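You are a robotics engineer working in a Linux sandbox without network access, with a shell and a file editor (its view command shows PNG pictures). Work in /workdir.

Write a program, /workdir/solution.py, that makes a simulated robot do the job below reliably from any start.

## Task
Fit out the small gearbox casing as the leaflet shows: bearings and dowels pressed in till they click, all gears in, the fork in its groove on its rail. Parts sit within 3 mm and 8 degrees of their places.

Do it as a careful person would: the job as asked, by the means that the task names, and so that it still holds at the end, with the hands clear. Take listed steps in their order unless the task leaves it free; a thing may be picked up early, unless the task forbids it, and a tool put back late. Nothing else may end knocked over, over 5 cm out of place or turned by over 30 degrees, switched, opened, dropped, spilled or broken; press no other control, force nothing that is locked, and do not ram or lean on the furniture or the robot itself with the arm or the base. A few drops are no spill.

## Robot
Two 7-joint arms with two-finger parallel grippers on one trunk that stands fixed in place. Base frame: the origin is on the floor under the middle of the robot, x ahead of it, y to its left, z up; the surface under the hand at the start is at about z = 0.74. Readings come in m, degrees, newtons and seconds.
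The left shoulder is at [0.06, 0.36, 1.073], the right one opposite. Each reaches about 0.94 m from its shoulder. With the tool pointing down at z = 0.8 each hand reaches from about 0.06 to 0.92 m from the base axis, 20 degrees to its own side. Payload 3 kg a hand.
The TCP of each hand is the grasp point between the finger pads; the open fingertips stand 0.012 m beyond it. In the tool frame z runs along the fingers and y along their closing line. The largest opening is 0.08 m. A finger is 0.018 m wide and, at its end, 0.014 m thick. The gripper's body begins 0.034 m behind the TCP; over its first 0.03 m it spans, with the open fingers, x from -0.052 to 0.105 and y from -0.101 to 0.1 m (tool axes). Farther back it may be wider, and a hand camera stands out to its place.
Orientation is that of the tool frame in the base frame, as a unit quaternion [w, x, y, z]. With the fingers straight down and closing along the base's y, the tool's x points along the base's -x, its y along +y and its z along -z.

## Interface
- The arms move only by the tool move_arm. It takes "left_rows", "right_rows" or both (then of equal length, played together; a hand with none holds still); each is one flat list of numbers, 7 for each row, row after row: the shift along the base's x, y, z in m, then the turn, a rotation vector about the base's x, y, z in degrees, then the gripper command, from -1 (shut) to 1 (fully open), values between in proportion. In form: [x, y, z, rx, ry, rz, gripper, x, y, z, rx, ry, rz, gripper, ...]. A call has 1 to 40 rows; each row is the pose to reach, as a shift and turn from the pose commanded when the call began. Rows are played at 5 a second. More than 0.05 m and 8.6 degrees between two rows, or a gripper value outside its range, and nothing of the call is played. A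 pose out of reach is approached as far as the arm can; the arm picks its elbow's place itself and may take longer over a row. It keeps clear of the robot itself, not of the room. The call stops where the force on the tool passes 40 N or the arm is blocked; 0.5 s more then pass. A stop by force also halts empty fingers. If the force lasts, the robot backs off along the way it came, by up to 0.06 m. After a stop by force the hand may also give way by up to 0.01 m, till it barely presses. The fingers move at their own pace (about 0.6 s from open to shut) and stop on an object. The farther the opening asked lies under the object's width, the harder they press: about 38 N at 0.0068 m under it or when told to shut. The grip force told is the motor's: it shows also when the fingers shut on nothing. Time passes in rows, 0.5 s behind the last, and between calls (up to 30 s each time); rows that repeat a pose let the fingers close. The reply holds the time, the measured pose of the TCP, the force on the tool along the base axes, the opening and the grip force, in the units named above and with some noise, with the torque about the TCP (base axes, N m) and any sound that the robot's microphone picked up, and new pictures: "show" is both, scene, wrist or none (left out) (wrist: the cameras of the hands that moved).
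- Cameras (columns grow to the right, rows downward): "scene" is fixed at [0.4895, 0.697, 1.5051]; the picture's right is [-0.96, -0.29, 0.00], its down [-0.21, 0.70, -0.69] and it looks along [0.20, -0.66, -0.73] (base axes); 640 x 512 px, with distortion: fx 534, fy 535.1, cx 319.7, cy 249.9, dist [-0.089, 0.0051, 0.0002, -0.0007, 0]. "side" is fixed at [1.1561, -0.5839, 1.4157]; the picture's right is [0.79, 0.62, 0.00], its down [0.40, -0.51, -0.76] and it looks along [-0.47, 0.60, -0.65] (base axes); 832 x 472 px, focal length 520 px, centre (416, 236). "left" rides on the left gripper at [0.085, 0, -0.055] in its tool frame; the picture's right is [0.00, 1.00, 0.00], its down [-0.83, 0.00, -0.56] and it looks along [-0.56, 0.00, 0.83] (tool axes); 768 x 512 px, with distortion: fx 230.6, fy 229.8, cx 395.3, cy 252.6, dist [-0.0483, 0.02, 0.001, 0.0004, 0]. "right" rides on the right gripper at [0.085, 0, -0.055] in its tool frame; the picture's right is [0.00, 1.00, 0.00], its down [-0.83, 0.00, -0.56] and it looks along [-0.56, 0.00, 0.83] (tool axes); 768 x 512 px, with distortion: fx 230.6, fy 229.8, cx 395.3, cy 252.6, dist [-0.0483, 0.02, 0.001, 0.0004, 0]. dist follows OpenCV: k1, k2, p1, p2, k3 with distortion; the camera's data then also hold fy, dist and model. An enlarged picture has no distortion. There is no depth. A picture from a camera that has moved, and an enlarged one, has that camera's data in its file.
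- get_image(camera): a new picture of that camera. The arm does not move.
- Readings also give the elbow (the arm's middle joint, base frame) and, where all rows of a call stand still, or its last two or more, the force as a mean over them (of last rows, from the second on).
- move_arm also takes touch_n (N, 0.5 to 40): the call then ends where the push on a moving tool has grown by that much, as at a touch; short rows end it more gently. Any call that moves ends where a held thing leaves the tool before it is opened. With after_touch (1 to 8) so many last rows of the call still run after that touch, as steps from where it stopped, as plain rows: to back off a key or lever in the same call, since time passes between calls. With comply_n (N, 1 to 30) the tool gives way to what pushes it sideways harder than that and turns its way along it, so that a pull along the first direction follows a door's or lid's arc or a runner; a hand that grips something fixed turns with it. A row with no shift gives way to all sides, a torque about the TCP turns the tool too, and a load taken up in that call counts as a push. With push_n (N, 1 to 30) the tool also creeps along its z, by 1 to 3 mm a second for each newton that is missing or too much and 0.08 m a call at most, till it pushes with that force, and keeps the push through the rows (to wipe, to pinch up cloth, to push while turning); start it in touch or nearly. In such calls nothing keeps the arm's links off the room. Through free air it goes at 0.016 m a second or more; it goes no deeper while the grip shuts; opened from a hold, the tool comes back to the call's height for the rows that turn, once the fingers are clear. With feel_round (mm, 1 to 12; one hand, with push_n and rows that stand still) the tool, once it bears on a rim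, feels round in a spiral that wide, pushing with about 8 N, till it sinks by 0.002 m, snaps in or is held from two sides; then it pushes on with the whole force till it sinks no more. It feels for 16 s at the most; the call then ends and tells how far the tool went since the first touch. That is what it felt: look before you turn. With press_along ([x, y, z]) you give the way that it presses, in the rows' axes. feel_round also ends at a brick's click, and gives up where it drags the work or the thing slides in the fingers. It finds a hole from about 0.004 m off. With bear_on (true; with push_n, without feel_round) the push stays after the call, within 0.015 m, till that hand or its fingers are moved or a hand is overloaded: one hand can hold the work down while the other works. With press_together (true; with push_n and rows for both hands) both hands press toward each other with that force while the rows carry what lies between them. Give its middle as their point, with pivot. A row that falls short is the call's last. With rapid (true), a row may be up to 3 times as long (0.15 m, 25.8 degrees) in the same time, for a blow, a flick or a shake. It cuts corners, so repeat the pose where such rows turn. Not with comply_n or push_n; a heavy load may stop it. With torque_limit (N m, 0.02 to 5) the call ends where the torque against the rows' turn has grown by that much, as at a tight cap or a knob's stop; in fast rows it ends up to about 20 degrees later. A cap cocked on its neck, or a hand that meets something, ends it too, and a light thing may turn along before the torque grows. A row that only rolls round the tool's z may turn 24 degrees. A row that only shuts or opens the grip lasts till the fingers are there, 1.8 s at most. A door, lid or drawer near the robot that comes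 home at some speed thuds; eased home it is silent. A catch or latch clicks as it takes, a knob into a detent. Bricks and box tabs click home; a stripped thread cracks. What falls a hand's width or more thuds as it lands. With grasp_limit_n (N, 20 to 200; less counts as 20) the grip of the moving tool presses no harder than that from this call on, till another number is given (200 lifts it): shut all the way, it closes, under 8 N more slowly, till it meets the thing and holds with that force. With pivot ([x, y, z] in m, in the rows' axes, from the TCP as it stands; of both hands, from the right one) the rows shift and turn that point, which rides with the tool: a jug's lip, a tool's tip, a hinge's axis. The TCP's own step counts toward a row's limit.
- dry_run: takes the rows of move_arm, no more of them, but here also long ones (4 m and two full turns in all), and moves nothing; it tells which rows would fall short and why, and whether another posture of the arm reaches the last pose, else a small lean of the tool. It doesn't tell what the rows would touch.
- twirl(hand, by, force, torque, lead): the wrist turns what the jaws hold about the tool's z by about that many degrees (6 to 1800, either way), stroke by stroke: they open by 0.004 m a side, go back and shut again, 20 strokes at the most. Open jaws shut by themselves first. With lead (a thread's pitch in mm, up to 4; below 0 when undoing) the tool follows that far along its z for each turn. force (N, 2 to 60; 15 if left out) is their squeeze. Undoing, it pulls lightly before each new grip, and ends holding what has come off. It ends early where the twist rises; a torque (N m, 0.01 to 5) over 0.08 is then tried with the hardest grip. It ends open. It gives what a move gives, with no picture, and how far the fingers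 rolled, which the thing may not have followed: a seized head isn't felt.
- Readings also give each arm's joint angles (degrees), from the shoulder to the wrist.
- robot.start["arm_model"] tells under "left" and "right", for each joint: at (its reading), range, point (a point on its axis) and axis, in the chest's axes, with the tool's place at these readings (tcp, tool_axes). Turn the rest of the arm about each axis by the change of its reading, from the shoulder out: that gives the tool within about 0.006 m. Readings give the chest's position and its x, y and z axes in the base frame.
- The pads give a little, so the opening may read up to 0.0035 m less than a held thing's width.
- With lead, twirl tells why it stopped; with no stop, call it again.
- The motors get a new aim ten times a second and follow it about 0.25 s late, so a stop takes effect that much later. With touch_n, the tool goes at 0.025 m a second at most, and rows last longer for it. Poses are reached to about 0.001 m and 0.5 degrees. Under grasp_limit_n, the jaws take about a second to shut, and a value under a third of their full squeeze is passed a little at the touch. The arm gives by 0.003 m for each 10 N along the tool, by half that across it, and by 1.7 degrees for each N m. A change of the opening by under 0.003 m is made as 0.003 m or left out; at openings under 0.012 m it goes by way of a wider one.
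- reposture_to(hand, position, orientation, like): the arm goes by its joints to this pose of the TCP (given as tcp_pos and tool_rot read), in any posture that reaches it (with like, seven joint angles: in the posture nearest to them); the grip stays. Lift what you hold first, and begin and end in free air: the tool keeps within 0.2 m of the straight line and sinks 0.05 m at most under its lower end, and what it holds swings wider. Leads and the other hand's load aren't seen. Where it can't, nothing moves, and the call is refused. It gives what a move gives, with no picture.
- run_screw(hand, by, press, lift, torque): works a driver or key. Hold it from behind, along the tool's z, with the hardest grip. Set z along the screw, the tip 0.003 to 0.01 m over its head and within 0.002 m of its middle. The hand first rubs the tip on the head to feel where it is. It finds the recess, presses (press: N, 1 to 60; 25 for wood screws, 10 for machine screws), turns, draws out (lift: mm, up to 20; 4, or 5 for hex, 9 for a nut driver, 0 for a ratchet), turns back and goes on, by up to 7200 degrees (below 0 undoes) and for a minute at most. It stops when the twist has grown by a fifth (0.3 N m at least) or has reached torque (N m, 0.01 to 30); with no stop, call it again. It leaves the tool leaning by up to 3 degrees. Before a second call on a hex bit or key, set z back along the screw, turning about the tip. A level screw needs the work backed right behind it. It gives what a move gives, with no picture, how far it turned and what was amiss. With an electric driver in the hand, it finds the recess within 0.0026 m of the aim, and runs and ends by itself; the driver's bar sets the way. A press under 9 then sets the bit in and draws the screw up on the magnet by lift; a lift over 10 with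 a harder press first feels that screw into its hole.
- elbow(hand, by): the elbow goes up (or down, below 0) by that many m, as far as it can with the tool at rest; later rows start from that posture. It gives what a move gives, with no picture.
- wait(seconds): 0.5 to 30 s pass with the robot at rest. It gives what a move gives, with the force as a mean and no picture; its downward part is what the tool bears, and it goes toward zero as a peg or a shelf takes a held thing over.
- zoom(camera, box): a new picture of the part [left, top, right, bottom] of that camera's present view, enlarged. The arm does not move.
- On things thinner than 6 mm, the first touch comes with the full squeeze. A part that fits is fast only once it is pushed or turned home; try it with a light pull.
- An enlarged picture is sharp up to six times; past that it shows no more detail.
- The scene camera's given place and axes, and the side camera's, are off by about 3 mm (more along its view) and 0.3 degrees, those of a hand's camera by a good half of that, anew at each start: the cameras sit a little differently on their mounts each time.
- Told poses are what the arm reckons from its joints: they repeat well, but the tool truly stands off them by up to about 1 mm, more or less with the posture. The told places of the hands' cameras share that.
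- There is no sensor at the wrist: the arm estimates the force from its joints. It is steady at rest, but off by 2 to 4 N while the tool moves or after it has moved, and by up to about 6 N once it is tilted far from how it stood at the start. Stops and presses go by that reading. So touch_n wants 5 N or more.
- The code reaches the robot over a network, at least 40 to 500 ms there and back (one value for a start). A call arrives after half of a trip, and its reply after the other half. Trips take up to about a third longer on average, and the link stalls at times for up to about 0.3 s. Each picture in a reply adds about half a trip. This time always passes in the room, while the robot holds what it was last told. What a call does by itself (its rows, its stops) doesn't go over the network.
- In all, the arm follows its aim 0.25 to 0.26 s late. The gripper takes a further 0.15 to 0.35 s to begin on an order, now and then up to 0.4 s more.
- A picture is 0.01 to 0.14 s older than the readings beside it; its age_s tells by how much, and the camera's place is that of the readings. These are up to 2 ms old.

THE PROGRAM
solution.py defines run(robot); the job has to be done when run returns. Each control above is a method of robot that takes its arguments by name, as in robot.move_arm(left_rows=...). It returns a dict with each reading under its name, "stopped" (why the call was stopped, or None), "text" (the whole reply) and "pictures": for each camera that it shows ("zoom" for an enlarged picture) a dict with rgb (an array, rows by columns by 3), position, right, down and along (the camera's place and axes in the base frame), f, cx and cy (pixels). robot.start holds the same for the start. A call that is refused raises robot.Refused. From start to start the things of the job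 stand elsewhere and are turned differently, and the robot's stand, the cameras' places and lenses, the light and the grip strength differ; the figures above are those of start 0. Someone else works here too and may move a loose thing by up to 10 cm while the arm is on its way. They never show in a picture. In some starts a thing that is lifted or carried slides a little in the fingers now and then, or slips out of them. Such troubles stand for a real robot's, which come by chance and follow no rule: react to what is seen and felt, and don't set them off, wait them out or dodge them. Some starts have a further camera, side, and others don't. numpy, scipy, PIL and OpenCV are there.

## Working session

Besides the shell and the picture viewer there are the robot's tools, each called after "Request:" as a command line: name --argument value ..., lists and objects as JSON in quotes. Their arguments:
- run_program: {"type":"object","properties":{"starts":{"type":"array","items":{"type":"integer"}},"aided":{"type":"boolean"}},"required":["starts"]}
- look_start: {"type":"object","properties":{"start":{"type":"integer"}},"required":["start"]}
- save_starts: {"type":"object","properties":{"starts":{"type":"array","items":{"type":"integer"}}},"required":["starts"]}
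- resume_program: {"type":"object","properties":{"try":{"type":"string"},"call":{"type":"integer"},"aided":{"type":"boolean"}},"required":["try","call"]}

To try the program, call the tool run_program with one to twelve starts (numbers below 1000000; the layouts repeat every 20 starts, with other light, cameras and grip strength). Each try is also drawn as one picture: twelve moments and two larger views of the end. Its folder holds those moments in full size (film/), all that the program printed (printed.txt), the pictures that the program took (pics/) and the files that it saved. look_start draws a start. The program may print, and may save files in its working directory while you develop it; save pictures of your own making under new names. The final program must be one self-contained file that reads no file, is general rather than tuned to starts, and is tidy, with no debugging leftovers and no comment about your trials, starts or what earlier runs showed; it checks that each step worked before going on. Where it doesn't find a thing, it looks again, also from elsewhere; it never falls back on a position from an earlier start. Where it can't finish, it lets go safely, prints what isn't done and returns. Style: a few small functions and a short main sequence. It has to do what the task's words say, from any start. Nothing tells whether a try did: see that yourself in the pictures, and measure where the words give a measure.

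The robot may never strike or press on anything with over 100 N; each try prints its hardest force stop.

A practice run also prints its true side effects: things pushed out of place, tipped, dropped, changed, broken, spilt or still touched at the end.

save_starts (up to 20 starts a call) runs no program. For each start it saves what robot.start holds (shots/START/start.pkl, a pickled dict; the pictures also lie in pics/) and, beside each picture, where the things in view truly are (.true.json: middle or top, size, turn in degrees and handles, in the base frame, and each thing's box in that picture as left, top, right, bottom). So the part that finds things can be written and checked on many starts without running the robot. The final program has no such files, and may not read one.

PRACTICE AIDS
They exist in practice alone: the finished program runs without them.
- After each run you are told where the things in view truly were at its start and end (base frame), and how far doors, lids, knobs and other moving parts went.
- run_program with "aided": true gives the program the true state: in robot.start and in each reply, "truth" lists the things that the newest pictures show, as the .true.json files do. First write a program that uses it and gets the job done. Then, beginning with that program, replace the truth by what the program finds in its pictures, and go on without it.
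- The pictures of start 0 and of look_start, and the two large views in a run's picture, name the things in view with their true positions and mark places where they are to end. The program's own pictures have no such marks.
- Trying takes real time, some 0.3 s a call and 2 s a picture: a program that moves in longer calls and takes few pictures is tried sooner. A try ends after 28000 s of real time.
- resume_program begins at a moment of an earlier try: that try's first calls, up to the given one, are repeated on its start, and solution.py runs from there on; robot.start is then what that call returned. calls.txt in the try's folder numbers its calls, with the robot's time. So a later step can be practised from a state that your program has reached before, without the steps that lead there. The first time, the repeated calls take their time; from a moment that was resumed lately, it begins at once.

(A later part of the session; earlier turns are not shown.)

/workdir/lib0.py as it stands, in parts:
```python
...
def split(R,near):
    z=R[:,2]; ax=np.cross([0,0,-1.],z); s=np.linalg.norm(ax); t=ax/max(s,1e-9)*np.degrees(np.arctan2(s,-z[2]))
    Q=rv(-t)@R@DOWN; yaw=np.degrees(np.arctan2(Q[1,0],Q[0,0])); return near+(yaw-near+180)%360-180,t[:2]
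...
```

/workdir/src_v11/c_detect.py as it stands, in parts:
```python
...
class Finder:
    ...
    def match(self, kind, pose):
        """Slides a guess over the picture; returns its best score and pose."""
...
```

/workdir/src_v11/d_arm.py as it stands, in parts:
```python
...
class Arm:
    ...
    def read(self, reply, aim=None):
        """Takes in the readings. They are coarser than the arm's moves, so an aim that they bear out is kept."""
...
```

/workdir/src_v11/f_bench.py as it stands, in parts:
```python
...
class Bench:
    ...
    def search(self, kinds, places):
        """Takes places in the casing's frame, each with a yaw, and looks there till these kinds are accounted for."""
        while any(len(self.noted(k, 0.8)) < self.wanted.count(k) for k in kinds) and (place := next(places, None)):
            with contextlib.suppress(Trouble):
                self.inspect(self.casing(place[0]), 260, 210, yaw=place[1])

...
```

View /workdir/m1.png

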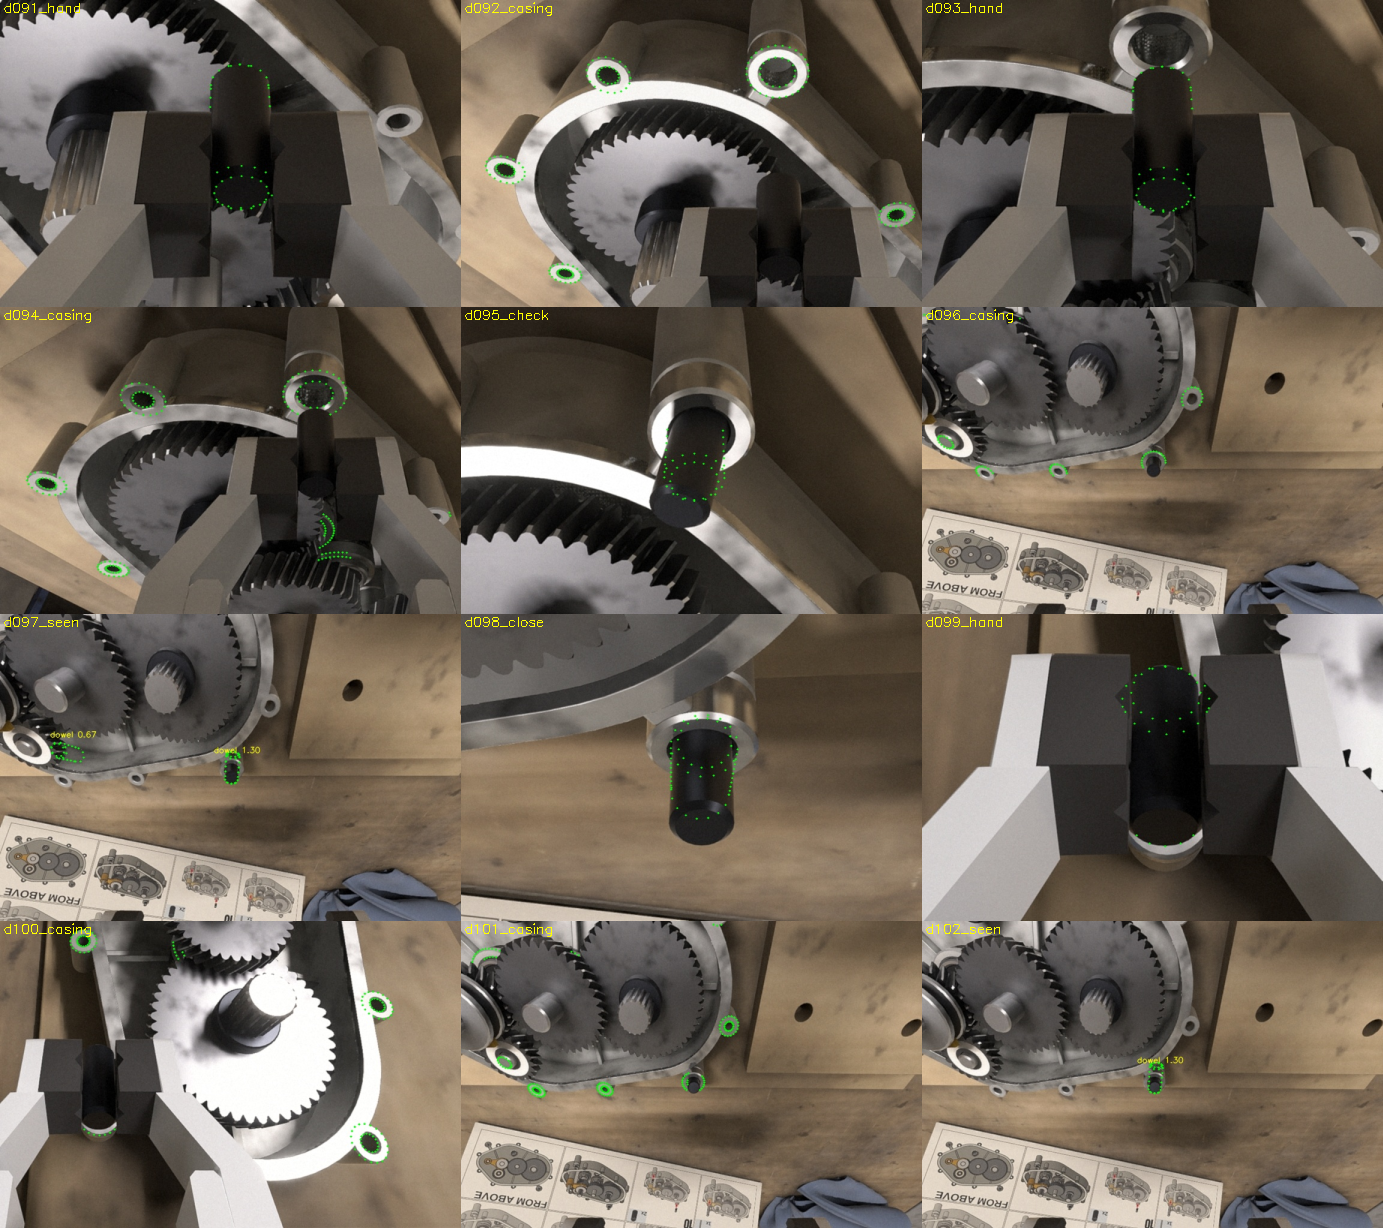

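```bash
cd /workdir; cat > dow.py <<'E'
import sys,glob,re
for r in sys.argv[1:]:
  for d in sorted(glob.glob(f'runs/{r}_start*')):
    seat=None; L=open(d+'/log.txt').read().split('\n')
    for i,l in enumerate(L):
        if '=====' in l: seat=l.split('===== ')[1]
        if seat and 'dowel' in seat and ' depth ' in l:
            pre=[x for x in L[i-8:i] if ' mv ' in x and 'err' in x]
            F=re.search(r'F (\(.*?\))',pre[-1]).group(1)
            plan=[x for x in L[:i] if ' plan ' in x and 'none' not in x][-1]
            chk=[x for x in L[i:i+8] if 'check' in x and 'pic' not in x]
            if len(chk)<2: continue
            q=chk[0].split()[2]; m=re.search(r'est \((.*?)\).*est-true \((.*?)\) true tilt (\S+)',chk[1])
            if not m: continue
            z=float(m.group(1).split()[2])-float(m.group(2).split()[2])
            nxt=[]
            for x in L[i+1:]:
                if '=====' in x: break
                if re.match(r' *\d+ press ',x): nxt.append(' '.join(x.split()[2:]))
            print(d[5:],seat[:4],'->',plan.split('-> ')[1][:8],re.search(r'place\((.*?)\)',plan).group(1),'c',plan.split()[-1],'depth',l.split('depth ')[1],'F',F,'q',q,'z %.0f'%z,'tilt',m.group(3)[:-3],nxt,'FR' if any('feel_round' in x for x in pre) else '')
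E
python dow.py 031 036 037 | cut -c1-150 | sort -t' ' -k1,1 | awk '{print}' | sed 's/_start/ /' | head -120
```

```text
031 187 far  -> far dowe y60 t0 c 9.5 depth (-0.18 0.07 3.28) F (-1.60 -0.80 6.3) q 1.06 z 803 tilt 179 ['0.42 True'] 
031 187 far  -> near bos y165 t70 c 9.5 depth (-0.27 0.24 2.09) F (-3.50 -0.90 9.5) q 0.58 z 803 tilt 169 [] 
031 187 near -> near dow y150 t20 c 4.5 depth (0.44 0.12 2.92) F (0.40 -0.60 10.1) q 1.15 z 802 tilt 179 ['0.36 True'] 
031 187 near -> near dow y165 t0 c 10.5 depth (0.00 0.00 0.00) F (-0.20 -0.80 0.30) q 0.38 z 804 tilt 161 [] 
031 187 near -> near dow y90 t50 c 6.0 depth (-0.04 0.28 3.27) F (-0.50 -0.30 5.8) q 0.71 z 807 tilt 0 ['10.38 False'] 
031 202 far  -> far dowe y-120 t0 c 9.0 depth (0.14 0.32 3.28) F (-0.50 0.20 6.4) q 1.18 z 802 tilt 176 ['0.32 True'] 
031 202 far  -> near bos y-75 t75 c 14.0 depth (0.13 -0.61 2.42) F (-2.40 0.00 6.2) q 1.26 z 802 tilt 180 [] 
031 202 near -> near dow y165 t70 c 9.5 depth (-0.35 -0.08 2.10) F (-3.20 -2.30 6.5) q 1.04 z 803 tilt 0 ['0.17 True'] 
031 203 far  -> far dowe y0 t10 c 14.5 depth (0.20 0.05 1.13) F (-2.90 0.60 9.4) q 1.24 z 803 tilt 179 ['-0.09 True'] 
031 203 far  -> near bos y180 t85 c 12.0 depth (-0.36 0.34 2.66) F (-2.50 -2.10 7.4) q 1.08 z 802 tilt 179 [] 
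031 203 near -> near dow y-75 t85 c 12.0 depth (0.73 -0.21 2.18) F (-0.10 -3.70 4.60) q 1.13 z 802 tilt 0 ['0.98 True'] 
031 207 far  -> far dowe y180 t0 c 9.5 depth (0.66 -0.05 1.98) F (-1.60 -2.10 7.0) q 1.19 z 803 tilt 180 ['0.26 True'] 
031 207 far  -> near bos y-75 t75 c 14.0 depth (0.35 -0.66 2.91) F (2.30 -2.10 5.8) q 1.20 z 802 tilt 180 [] 
031 207 near -> near dow y-75 t80 c 13.0 depth (0.40 -0.34 2.31) F (1.00 -2.00 5.9) q 1.23 z 802 tilt 180 ['0.69 True'] 
031 208 far  -> far dowe y45 t0 c 6.5 depth (0.44 0.14 3.16) F (-2.90 0.60 7.1) q 0.88 z 802 tilt 6 ['0.01 True'] 
031 208 far  -> near bos y180 t75 c 13.5 depth (-0.13 0.29 2.37) F (-3.00 -2.80 6.4) q 0.93 z 802 tilt 0 [] 
031 208 near -> near dow y-60 t70 c 11.0 depth (0.50 -0.13 1.96) F (-6.1 -1.30 4.70) q 1.17 z 802 tilt 0 ['0.41 True'] 
031 210 far  -> far dowe y120 t70 c 10.5 depth (-0.08 0.17 3.22) F (-5.2 0.20 7.4) q 0.61 z 803 tilt 11 [] 
031 210 far  -> far dowe y15 t0 c 15.0 depth (-2.40 -0.93 0.77) F (-2.10 2.90 -0.40) q 0.82 z 801 tilt 5 ['0.27 True'] FR
031 210 near -> near dow y-75 t75 c 12.5 depth (0.06 -0.55 1.95) F (-4.70 1.90 4.40) q 1.19 z 802 tilt 180 ['-0.19 True'] 
031 212 far  -> far dowe y-120 t0 c 9.5 depth (0.25 -0.29 2.49) F (-3.10 1.80 7.4) q 1.16 z 802 tilt 0 ['-0.18 True'] 
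031 212 far  -> near bos y-60 t70 c 7.5 depth (0.24 0.15 -0.35) F (-5.3 -0.30 8.0) q 1.28 z 802 tilt 1 [] 
031 212 near -> near dow y150 t70 c 7.0 depth (-0.02 0.41 1.50) F (-0.60 1.50 9.1) q 1.12 z 802 tilt 0 ['1.27 True'] 
031 213 far  -> far dowe y75 t70 c 11.5 depth (0.11 0.81 3.41) F (-3.00 2.30 4.30) q 1.18 z 802 tilt 179 ['0.90 True'] 
031 213 near -> near dow y-75 t75 c 13.5 depth (-0.08 -0.16 2.22) F (0.00 -1.30 2.70) q 1.21 z 802 tilt 0 ['1.11 True'] 
031 218 far  -> far dowe y-120 t0 c 8.5 depth (0.08 0.06 3.31) F (-3.10 0.90 6.9) q 1.21 z 803 tilt 179 ['0.28 True'] 
031 218 far  -> near bos y-60 t70 c 10.5 depth (0.27 -0.25 2.50) F (1.70 0.10 5.2) q 1.17 z 802 tilt 179 [] 
031 218 near -> near dow y-60 t70 c 13.0 depth (0.49 -0.11 3.18) F (1.90 -0.60 6.3) q 1.26 z 802 tilt 178 ['0.97 True'] 
031 219 far  -> far dowe y120 t70 c 10.5 depth (-0.19 0.21 1.34) F (-0.70 -2.50 3.50) q 0.54 z 803 tilt 168 [] 
031 219 far  -> far dowe y15 t0 c 14.5 depth (0.36 -0.00 1.27) F (0.60 0.20 0.10) q 1.10 z 801 tilt 177 ['-0.03 True'] FR
031 219 near -> near dow y-75 t80 c 13.0 depth (0.52 -0.23 2.44) F (-0.40 1.30 4.20) q 1.14 z 802 tilt 180 ['-0.47 True'] 
031 285 far  -> far dowe y60 t70 c 10.5 depth (0.57 0.54 3.07) F (-2.70 5.9 5.7) q 1.20 z 803 tilt 180 ['0.51 True'] 
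031 285 near -> near dow y180 t75 c 14.0 depth (-0.17 0.09 2.14) F (0.30 -1.10 7.3) q 0.99 z 802 tilt 177 ['0.10 True'] 
036 144 far  -> far dowe y60 t70 c 11.5 depth (0.34 0.31 2.63) F (-1.50 -0.90 9.1) q 1.17 z 802 tilt 180 ['0.50 True'] 
036 144 near -> near dow y-75 t80 c 13.0 depth (0.38 -0.56 2.52) F (-3.40 4.40 11.8) q 1.21 z 802 tilt 0 ['0.32 True'] 
036 148 far  -> far dowe y-120 t0 c 9.0 depth (0.32 0.05 1.73) F (1.40 1.40 6.2) q 1.19 z 802 tilt 0 ['0.30 True'] 
036 148 far  -> near bos y-75 t80 c 13.0 depth (-0.12 -0.36 2.55) F (1.00 2.00 10.3) q 1.13 z 802 tilt 0 [] 
036 148 near -> near dow y180 t80 c 13.0 depth (-0.42 -0.40 2.64) F (-0.40 -1.80 6.5) q 0.99 z 802 tilt 179 ['0.45 True'] 
036 154 far  -> far dowe y15 t0 c 14.5 depth (0.03 -0.17 3.24) F (-2.30 1.70 7.8) q 1.15 z 803 tilt 180 ['0.64 True'] 
036 154 far  -> near bos y-75 t75 c 13.5 depth (0.40 -0.18 2.64) F (-0.70 -0.80 8.1) q 1.26 z 802 tilt 179 [] 
036 154 near -> near dow y-75 t80 c 13.0 depth (0.59 -0.67 2.04) F (0.70 -1.20 8.1) q 1.18 z 802 tilt 0 ['0.18 True'] 
036 160 far  -> far dowe y15 t0 c 15.0 depth (0.06 -0.10 1.63) F (-0.90 1.00 7.3) q 1.16 z 802 tilt 1 ['0.01 True'] 
036 160 far  -> near bos y-75 t75 c 14.0 depth (0.54 -0.82 2.93) F (-4.00 -2.10 8.5) q 1.22 z 802 tilt 0 [] 
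036 160 near -> near dow y-75 t80 c 13.0 depth (0.37 -0.95 3.04) F (-4.60 -1.90 8.6) q 1.20 z 802 tilt 0 ['0.11 True'] 
036 163 far  -> far dowe y-120 t0 c 9.5 depth (-1.46 1.13 0.49) F (-1.80 1.50 0.60) q 1.20 z 801 tilt 179 ['-0.06 True'] FR
036 163 far  -> near bos y-60 t70 c 10.0 depth (0.41 -0.70 2.78) F (2.50 0.70 9.3) q 1.22 z 802 tilt 179 [] 
036 163 near -> near dow y-75 t85 c 12.0 depth (0.13 -0.20 2.65) F (0.40 2.20 8.4) q 1.23 z 802 tilt 1 ['0.96 True'] 
036 166 far  -> far dowe y-0 t0 c 4.5 depth (0.45 -0.37 1.73) F (-3.10 -0.30 8.0) q 1.06 z 802 tilt 2 ['0.53 True'] 
036 166 far  -> near bos y150 t70 c 8.0 depth (0.34 -0.24 1.33) F (-2.20 -3.50 6.6) q 1.09 z 802 tilt 2 [] 
036 166 near -> near dow y180 t80 c 13.0 depth (-0.22 -0.04 2.97) F (-5.2 -5.3 4.60) q 1.01 z 802 tilt 1 ['0.12 True'] 
036 170 far  -> far dowe y180 t0 c 9.5 depth (0.04 0.23 2.77) F (-2.60 0.20 6.5) q 0.29 z 803 tilt 170 [] 
036 170 far  -> far dowe y45 t0 c 15.0 depth (0.09 -0.07 3.48) F (-3.80 0.90 7.4) q 1.10 z 803 tilt 179 ['5.24 False'] 
036 170 far  -> near bos y-75 t75 c 12.0 depth (-0.02 -0.42 1.12) F (1.40 0.10 7.1) q 1.19 z 802 tilt 180 [] 
036 170 near -> near dow y-75 t75 c 12.5 depth (0.08 -0.36 2.32) F (1.30 -1.80 7.3) q 1.21 z 802 tilt 1 ['0.39 True'] 
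036 175 far  -> far dowe y-120 t0 c 9.5 depth (0.16 -0.02 3.39) F (-3.00 1.50 8.0) q 0.58 z 803 tilt 10 [] 
036 175 far  -> near bos y-75 t75 c 14.0 depth (0.13 -0.13 2.43) F (0.20 1.60 8.6) q 1.19 z 802 tilt 1 [] 
036 175 near -> near dow y-75 t80 c 13.0 depth (0.13 -0.45 2.37) F (0.20 -1.50 8.3) q 1.19 z 802 tilt 180 ['0.14 True'] 
036 181 far  -> far dowe y45 t75 c 14.0 depth (0.92 0.44 2.70) F (0.50 2.40 5.2) q 1.24 z 802 tilt 180 ['1.75 True'] 
036 181 near -> near dow y180 t80 c 13.0 depth (-0.34 0.30 2.62) F (-2.40 -0.30 5.3) q 0.98 z 802 tilt 180 ['0.29 True'] 
036 187 far  -> far dowe y180 t0 c 9.5 depth (0.50 -0.02 1.61) F (-2.50 -2.60 7.6) q 1.20 z 802 tilt 180 ['0.24 True'] 
036 187 far  -> near bos y-75 t80 c 13.0 depth (0.53 -0.06 1.12) F (-0.20 -3.00 5.00) q 1.18 z 802 tilt 180 [] 
036 187 near -> near dow y-75 t75 c 13.0 depth (0.64 0.04 1.83) F (-1.10 -2.70 4.60) q 1.17 z 802 tilt 179 ['-0.11 True'] 
036 200 far  -> far dowe y0 t0 c 6.0 depth (-0.02 0.14 2.90) F (-3.30 0.20 5.4) q 0.78 z 803 tilt 10 ['0.31 True'] 
036 200 far  -> near bos y-75 t75 c 14.0 depth (0.58 -0.45 3.06) F (-0.10 -2.60 7.7) q 1.21 z 802 tilt 0 [] 
036 200 near -> near dow y-75 t80 c 13.0 depth (0.24 -0.10 2.52) F (-1.20 -2.50 5.7) q 1.28 z 802 tilt 2 ['0.80 True'] 
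036 202 far  -> far dowe y0 t0 c 6.0 depth (0.62 0.03 2.77) F (0.20 -0.50 6.3) q 1.14 z 803 tilt 4 ['0.11 True'] 
036 202 far  -> near bos y-75 t85 c 12.0 depth (0.37 -0.58 2.48) F (0.50 1.60 3.60) q 1.23 z 802 tilt 0 [] 
036 202 near -> near dow y-75 t85 c 12.0 depth (0.43 0.06 1.58) F (-2.40 0.10 6.7) q 1.23 z 802 tilt 180 ['-0.22 True'] 
037 220 far  -> far dowe y-120 t0 c 9.5 depth (0.40 -0.12 3.12) F (-0.40 1.40 7.3) q 0.45 z 803 tilt 12 [] 
037 220 far  -> near bos y-75 t75 c 13.5 depth (0.26 -0.37 2.23) F (-0.50 -1.50 6.5) q 1.26 z 802 tilt 0 [] 
037 221 far  -> far dowe y45 t75 c 14.0 depth (0.18 0.38 1.80) F (0.80 0.90 6.7) q 1.15 z 802 tilt 180 ['0.19 True'] 
037 221 near -> near dow y180 t80 c 13.0 depth (-0.51 0.19 2.29) F (0.40 -1.30 8.3) q 0.94 z 802 tilt 180 ['0.56 True'] 
037 222 far  -> far dowe y-120 t0 c 10.0 depth (-0.05 0.53 3.18) F (-3.90 0.20 5.9) q 0.57 z 803 tilt 9 [] 
037 222 far  -> far dowe y15 t0 c 14.5 depth (-0.39 -0.13 1.09) F (-4.10 -0.20 6.7) q 1.16 z 802 tilt 1 ['0.40 True'] 
037 222 far  -> far dowe y16 t0 c 15.0 depth (0.27 -0.39 2.02) F (-3.90 -2.50 7.3) q 0.63 z 803 tilt 10 [] 
037 222 far  -> near bos y165 t70 c 11.5 depth (-0.31 0.32 2.14) F (-0.90 -0.90 4.50) q 0.97 z 802 tilt 1 [] 
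037 222 near -> near dow y-74 t85 c 12.0 depth (0.60 -0.10 2.26) F (-6.9 -5.5 1.80) q 1.15 z 802 tilt 1 ['1.39 True'] 
037 223 far  -> far dowe y-120 t0 c 8.0 depth (0.36 -0.60 2.52) F (-4.50 0.80 10.1) q 1.21 z 803 tilt 4 ['0.95 True'] 
037 223 far  -> near bos y-75 t80 c 12.5 depth (0.94 -0.77 2.87) F (3.00 0.80 6.0) q 1.14 z 802 tilt 1 [] 
037 223 near -> near dow y-60 t70 c 11.5 depth (0.42 -0.21 2.58) F (1.00 1.20 7.7) q 1.16 z 802 tilt 178 ['0.18 True'] 
037 224 far  -> far dowe y60 t70 c 14.0 depth (0.45 0.51 2.71) F (0.10 1.50 9.7) q 1.21 z 802 tilt 179 ['0.30 True'] 
037 224 near -> near dow y-75 t80 c 13.0 depth (0.49 -0.53 2.38) F (0.10 1.00 6.1) q 1.20 z 802 tilt 0 ['0.00 True'] 
037 226 far  -> far dowe y60 t70 c 12.5 depth (-0.01 -0.13 2.31) F (-1.60 1.00 4.20) q 1.25 z 802 tilt 180 ['0.62 True'] 
037 226 near -> near dow y180 t75 c 13.0 depth (-0.03 0.23 3.40) F (-3.40 -0.40 6.7) q 0.94 z 803 tilt 2 ['0.41 True'] 
037 227 far  -> far dowe y0 t0 c 5.0 depth (0.34 0.21 2.31) F (-2.50 -1.90 5.8) q 1.16 z 803 tilt 178 ['4.46 False'] 
037 227 far  -> near bos y-75 t75 c 11.5 depth (-0.23 -0.27 0.53) F (-3.50 4.60 7.3) q 1.29 z 802 tilt 180 [] 
037 227 near -> near dow y165 t70 c 10.5 depth (-0.13 0.45 2.52) F (-2.10 -4.80 3.50) q 1.07 z 802 tilt 179 ['0.61 True'] 
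037 228 far  -> far dowe y-120 t0 c 7.5 depth (0.37 0.11 2.72) F (-1.10 1.50 3.90) q 1.19 z 803 tilt 0 ['0.52 True'] 
037 228 far  -> near bos y-60 t70 c 10.5 depth (0.36 -0.44 2.72) F (-4.60 -0.70 7.5) q 1.17 z 802 tilt 1 [] 
037 228 near -> near dow y-75 t80 c 13.0 depth (0.67 -0.77 2.48) F (-3.40 0.00 6.5) q 1.15 z 802 tilt 179 ['0.39 True'] 
037 229 far  -> far dowe y60 t70 c 10.5 depth (0.52 0.20 1.48) F (2.70 2.40 10.0) q 1.15 z 802 tilt 0 ['0.21 True'] 
037 229 near -> near dow y-90 t75 c 12.5 depth (-0.02 -0.33 2.01) F (-3.70 1.20 9.3) q 1.01 z 802 tilt 180 ['1.09 True'] 
037 230 far  -> far dowe y180 t0 c 10.0 depth (0.45 0.28 3.08) F (-1.10 -1.40 7.7) q 1.21 z 802 tilt 179 ['1.35 True'] 
037 230 far  -> near bos y-60 t70 c 12.0 depth (-0.03 0.26 1.62) F (-1.50 -4.20 8.3) q 1.32 z 802 tilt 177 [] 
037 230 near -> near dow y-75 t75 c 14.0 depth (0.32 -0.62 3.22) F (0.90 -3.00 8.9) q 1.23 z 802 tilt 1 ['0.53 True'] 
037 231 far  -> far dowe y-120 t0 c 8.5 depth (0.45 -0.23 2.12) F (-6.6 1.90 7.1) q 1.12 z 803 tilt 180 ['0.30 True'] 
037 231 far  -> near bos y-120 t85 c 12.0 depth (0.14 -0.23 2.65) F (-0.90 0.80 3.30) q 1.02 z 802 tilt 180 [] 
037 231 near -> near dow y180 t80 c 13.0 depth (-0.71 0.02 2.95) F (-0.70 -0.60 10.0) q 1.04 z 802 tilt 0 ['0.56 True'] 
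037 232 far  -> far dowe y-120 t0 c 8.5 depth (0.06 -0.29 3.28) F (-2.20 0.80 7.8) q 1.19 z 802 tilt 180 ['0.28 True'] 
037 232 far  -> near bos y150 t70 c 10.5 depth (-0.43 -0.08 1.94) F (-3.00 0.80 6.3) q 1.08 z 802 tilt 180 [] 
037 232 near -> near dow y180 t75 c 14.0 depth (-0.41 -0.16 2.24) F (-3.10 0.90 10.1) q 0.93 z 802 tilt 0 ['0.50 True'] 
```

```bash
cd /workdir; awk '/===== far/{n++} n>=2' runs/037_start227/log.txt | grep -v "refit\|pic \|seen\|close\|hold\|est " | cut -c1-260 | head -50
```

```text
  503 ===== far dowel
  509 plan 0.8 r pick(y0 t0) place(y0 t0) -> far dowel contact 5.5
  512 plan 0.9 r pick(y0 t0) place(y0 t0) -> far dowel contact 5.0
  516    mv r 6 touch_n at (619.1 -197.8 819.2) err (0.05 0.51 0.41) 0.00 F (0.60 -0.40 1.40) w 16.20 g 0.00 q [-3,30,18,120,-17,33,28] 
  529    mv r 8 touch_n at (737.8 -8.2 833.3) err (0.87 -0.02 0.01) 0.00 F (-1.40 -0.80 1.10) w 8.10 g 39.20 q [16,58,18,66,-18,59,35] 
  533    mv r 6 touch_n at (738.2 -8.0 821.3) err (-0.06 0.21 3.41) 0.00 F (-2.70 -1.90 6.1) w 8.10 g 39.10 q [16,60,18,64,-18,59,35] 
  536    mv r 10 push_n,press_along at (738.6 -8.0 820.2) err (0.40 0.00 -1.10) 0.00 F (-2.50 -1.90 5.8) w 8.10 g 39.40 q [16,60,18,64,-18,59,35] 
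  536 depth (0.34 0.21 2.31)
  539    mv r 4  at (738.0 -8.2 858.4) err (-0.60 -0.20 -3.80) 0.00 F (-0.90 -0.40 0.60) w 15.10 g 0.10 q [16,56,18,65,-17,62,34] 
  539 check 1.16 (0.54 0.24 2.67) 0.84
  543    mv r 5 touch_n at (738.2 -8.5 826.4) err (0.14 -0.29 1.66) 0.00 F (-0.80 -0.20 2.60) w 0.00 g 29.80 q [16,58,17,66,-18,58,36] 
  545    mv r 6 push_n,press_along at (739.7 -7.3 824.4) err (1.50 1.20 -2.00) 0.00 F (-3.90 -1.10 17.6) w 0.00 g 29.60 q [16,59,17,66,-18,58,36] 
  548    mv r 10 push_n,press_along at (739.7 -7.3 824.4) err (0.80 -0.10 -0.30) 0.00 F (-10.4 -4.80 30.1) w 0.00 g 29.80 q [16,59,17,65,-18,58,36] 
  550    mv r 10 push_n,press_along at (739.7 -7.3 824.4) err (0.70 -0.10 -0.50) 0.00 F (-9.5 -4.90 28.3) w 0.00 g 29.30 q [17,59,17,65,-18,58,36] 
  550 press 4.46 False
  552    mv r 2  at (736.7 -8.4 834.6) err (-1.36 -0.19 -18.6) 0.00 F (-1.30 0.50 0.80) w 0.00 g 30.00 q [16,57,17,67,-17,58,36] 
  553 !! the far dowel did not click
  556 ===== far dowel
  560    mv r 5 touch_n at (738.0 -8.2 824.7) err (0.04 -0.49 -0.64) 0.00 F (-0.10 -0.10 2.30) w 0.00 g 30.30 q [17,58,16,66,-17,58,35] 
  562    mv r 6 push_n,press_along at (739.7 -7.7 823.4) err (1.64 0.51 -1.34) 0.00 F (-2.90 -1.30 17.7) w 0.00 g 30.30 q [17,59,16,66,-17,57,35] 
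  565    mv r 10 push_n,press_along at (739.7 -7.7 823.4) err (0.20 0.10 -0.40) 0.00 F (-8.8 -4.60 29.6) w 0.00 g 30.20 q [17,59,16,66,-17,57,35] 
  567    mv r 10 push_n,press_along at (739.7 -7.7 823.4) err (0.00 -0.10 -0.70) 0.00 F (-8.2 -4.70 28.1) w 0.00 g 30.40 q [17,59,16,66,-17,57,35] 
  567 press 3.46 False
  568    mv r 2  at (736.9 -8.8 835.8) err (-1.16 -0.59 -17.4) 0.00 F (0.20 -0.10 0.70) w 0.00 g 30.10 q [17,57,16,67,-16,58,35] 
  570 !! the far dowel did not click
  573 ===== far dowel
  576    mv r 5 touch_n at (738.0 -8.2 824.7) err (-0.06 -0.39 -0.24) 0.00 F (-0.80 -0.90 1.90) w 0.00 g 30.10 q [18,58,15,66,-16,58,35] 
  578    mv r 6 push_n,press_along at (739.0 -7.8 822.2) err (0.94 0.41 -2.54) 0.00 F (-6.7 -4.90 17.6) w 0.00 g 30.30 q [18,59,15,66,-16,57,35] 
  581    mv r 10 push_n,press_along at (739.2 -7.8 820.2) err (0.20 0.00 -2.00) 0.00 F (-9.1 -5.5 29.8) w 0.00 g 30.40 q [18,59,15,66,-16,57,35] heard: snap
  581 press 0.26 True
  582    mv r 2  at (736.9 -8.9 834.6) err (-1.16 -0.69 -18.6) 0.00 F (-0.70 -0.90 0.40) w 0.00 g 30.10 q [18,57,15,67,-15,58,35] 
  584 ===== near dowel
  587 plan 8.5 r pick(y-87 t15) place(y-75 t75) -> near dowel contact 2.5
  590 pull clear by 10.00 1.09
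  600    mv r 6 touch_n at (631.4 -337.7 765.5) err (-0.26 0.19 -0.20) 0.00 F (-0.30 1.80 0.70) w 17.40 g 0.10 q [-23,38,23,119,-31,28,-60] 
  601 plan 2.8 r pick(y93 t10) place(y-75 t80) -> near dowel contact 13.0
  601 lay 192.00 (667.2 -306.6 764.7 0.00 -0.00 83.2) 0.00 (666.4 -313.8 756.5)
  607    mv r 6 touch_n at (667.2 -306.6 764.7) err (0.04 -0.12 0.84) 0.00 F (-0.10 0.20 0.60) w 8.40 g 39.50 q [-20,43,25,111,-31,33,-58] 
  612 ===== near dowel
  616 plan 2.9 r pick(y83 t20) place(y150 t70) -> near dowel contact 13.5
  620 plan 2.7 r pick(y84 t20) place(y165 t70) -> near dowel contact 10.5
  624    mv r 6 touch_n at (665.6 -322.3 766.9) err (-0.25 -0.38 0.08) 0.00 F (-2.20 2.30 0.20) w 15.90 g 0.00 q [-39,48,38,114,-16,28,-80] 
  639    mv r 8 touch_n at (610.3 -194.7 823.5) err (0.26 -0.55 -0.00) 0.00 F (-1.30 -4.60 -2.80) w 8.40 g 38.80 q [22,29,4,132,-133,57,-16] 
  642    mv r 5 touch_n at (610.1 -194.6 811.0) err (-0.13 0.45 2.52) 0.00 F (-1.90 -4.60 2.70) w 8.40 g 39.10 q [22,31,4,132,-134,58,-15] 
  645    mv r 10 push_n,press_along at (610.1 -194.6 811.0) err (0.00 0.00 -0.50) 0.00 F (-2.10 -4.80 3.50) w 8.40 g 39.00 q [22,31,4,132,-134,58,-15] 
  645 depth (-0.13 0.45 2.52)
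  649    mv r 4  at (610.2 -194.7 850.4) err (0.10 -0.10 -2.60) 0.00 F (-1.90 -4.90 -1.70) w 15.40 g 0.00 q [21,24,4,134,-132,55,-18] 
  649 check 1.07 (0.44 0.16 1.56) 1.27
  654    mv r 5 touch_n at (619.9 -198.4 825.6) err (0.21 -0.83 0.81) 0.00 F (-1.90 -0.90 0.10) w 0.00 g 27.00 q [-12,31,28,119,-26,35,-132] 
  656    mv r 6 push_n,press_along at (620.7 -198.1 820.6) err (0.80 0.30 -5.00) 0.00 F (-4.80 -2.60 18.9) w 0.00 g 27.20 q [-12,32,27,119,-26,34,-131] heard: snap
```

```bash
cd /workdir; cat > prs.py <<'E'
import sys,glob,re
for r in sys.argv[1:]:
  for d in sorted(glob.glob(f'runs/{r}_start*')):
    seat=None; L=open(d+'/log.txt').read().split('\n'); out=[]
    for i,l in enumerate(L):
        if '=====' in l: seat=l.split('===== ')[1]
        if re.match(r' *\d+ press ',l):
            j=i-1; s=''
            while 'push_n' in L[j]:
                s=('C' if 'heard' in L[j] else '-')+('!' if 'passed' in L[j] else '')+s; j-=1
            out.append('%s:%s%s'%(seat[:3],s,'' if 'True' in l else 'X'))
    print(d[5:],' '.join(out))
E
python prs.py 036 037
```

```text
036_start144 red:-C mid:-C thi:-C far:C nea:C
036_start148 red:-C mid:-C thi:-C far:C nea:C
036_start154 red:-C mid:-C thi:-C far:C nea:C
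036_start160 red:--C mid:-C thi:-C far:-C nea:-C
036_start163 red:-C mid:-C thi:-C far:C nea:C
036_start166 red:-C mid:-C thi:-C far:-C nea:-C
036_start170 red:-C mid:-C thi:-C far:---X far:--C! nea:C
036_start175 red:-C mid:-C thi:-C far:C nea:-C
036_start181 red:-C mid:-C thi:-C far:C nea:-C
036_start187 red:-C! mid:-C thi:-C far:C nea:--!C
036_start200 red:-C mid:-C thi:-C far:C nea:C
036_start202 red:-C mid:-C thi:-C far:-C nea:C
037_start220 red:-C mid:-C thi:-C
037_start221 red:-C mid:-C thi:-C far:-C nea:C
037_start222 red:-C mid:-C thi:-C far:C nea:C
037_start223 red:-C mid:-C thi:-C far:C nea:C
037_start224 red:-C mid:-C thi:-C far:-C nea:C
037_start226 red:-C mid:-C thi:-C far:C nea:C
037_start227 red:-C mid:-C thi:-C! far:---X far:---X far:-C nea:C
037_start228 red:-C mid:-C thi:-C far:C nea:C
037_start229 red:-C mid:-C thi:-C far:C nea:C
037_start230 red:-C mid:-C thi:-C far:C nea:C
037_start231 red:-C mid:-C thi:-C far:C nea:-C
037_start232 red:-C mid:-C thi:-C far:C nea:C
```

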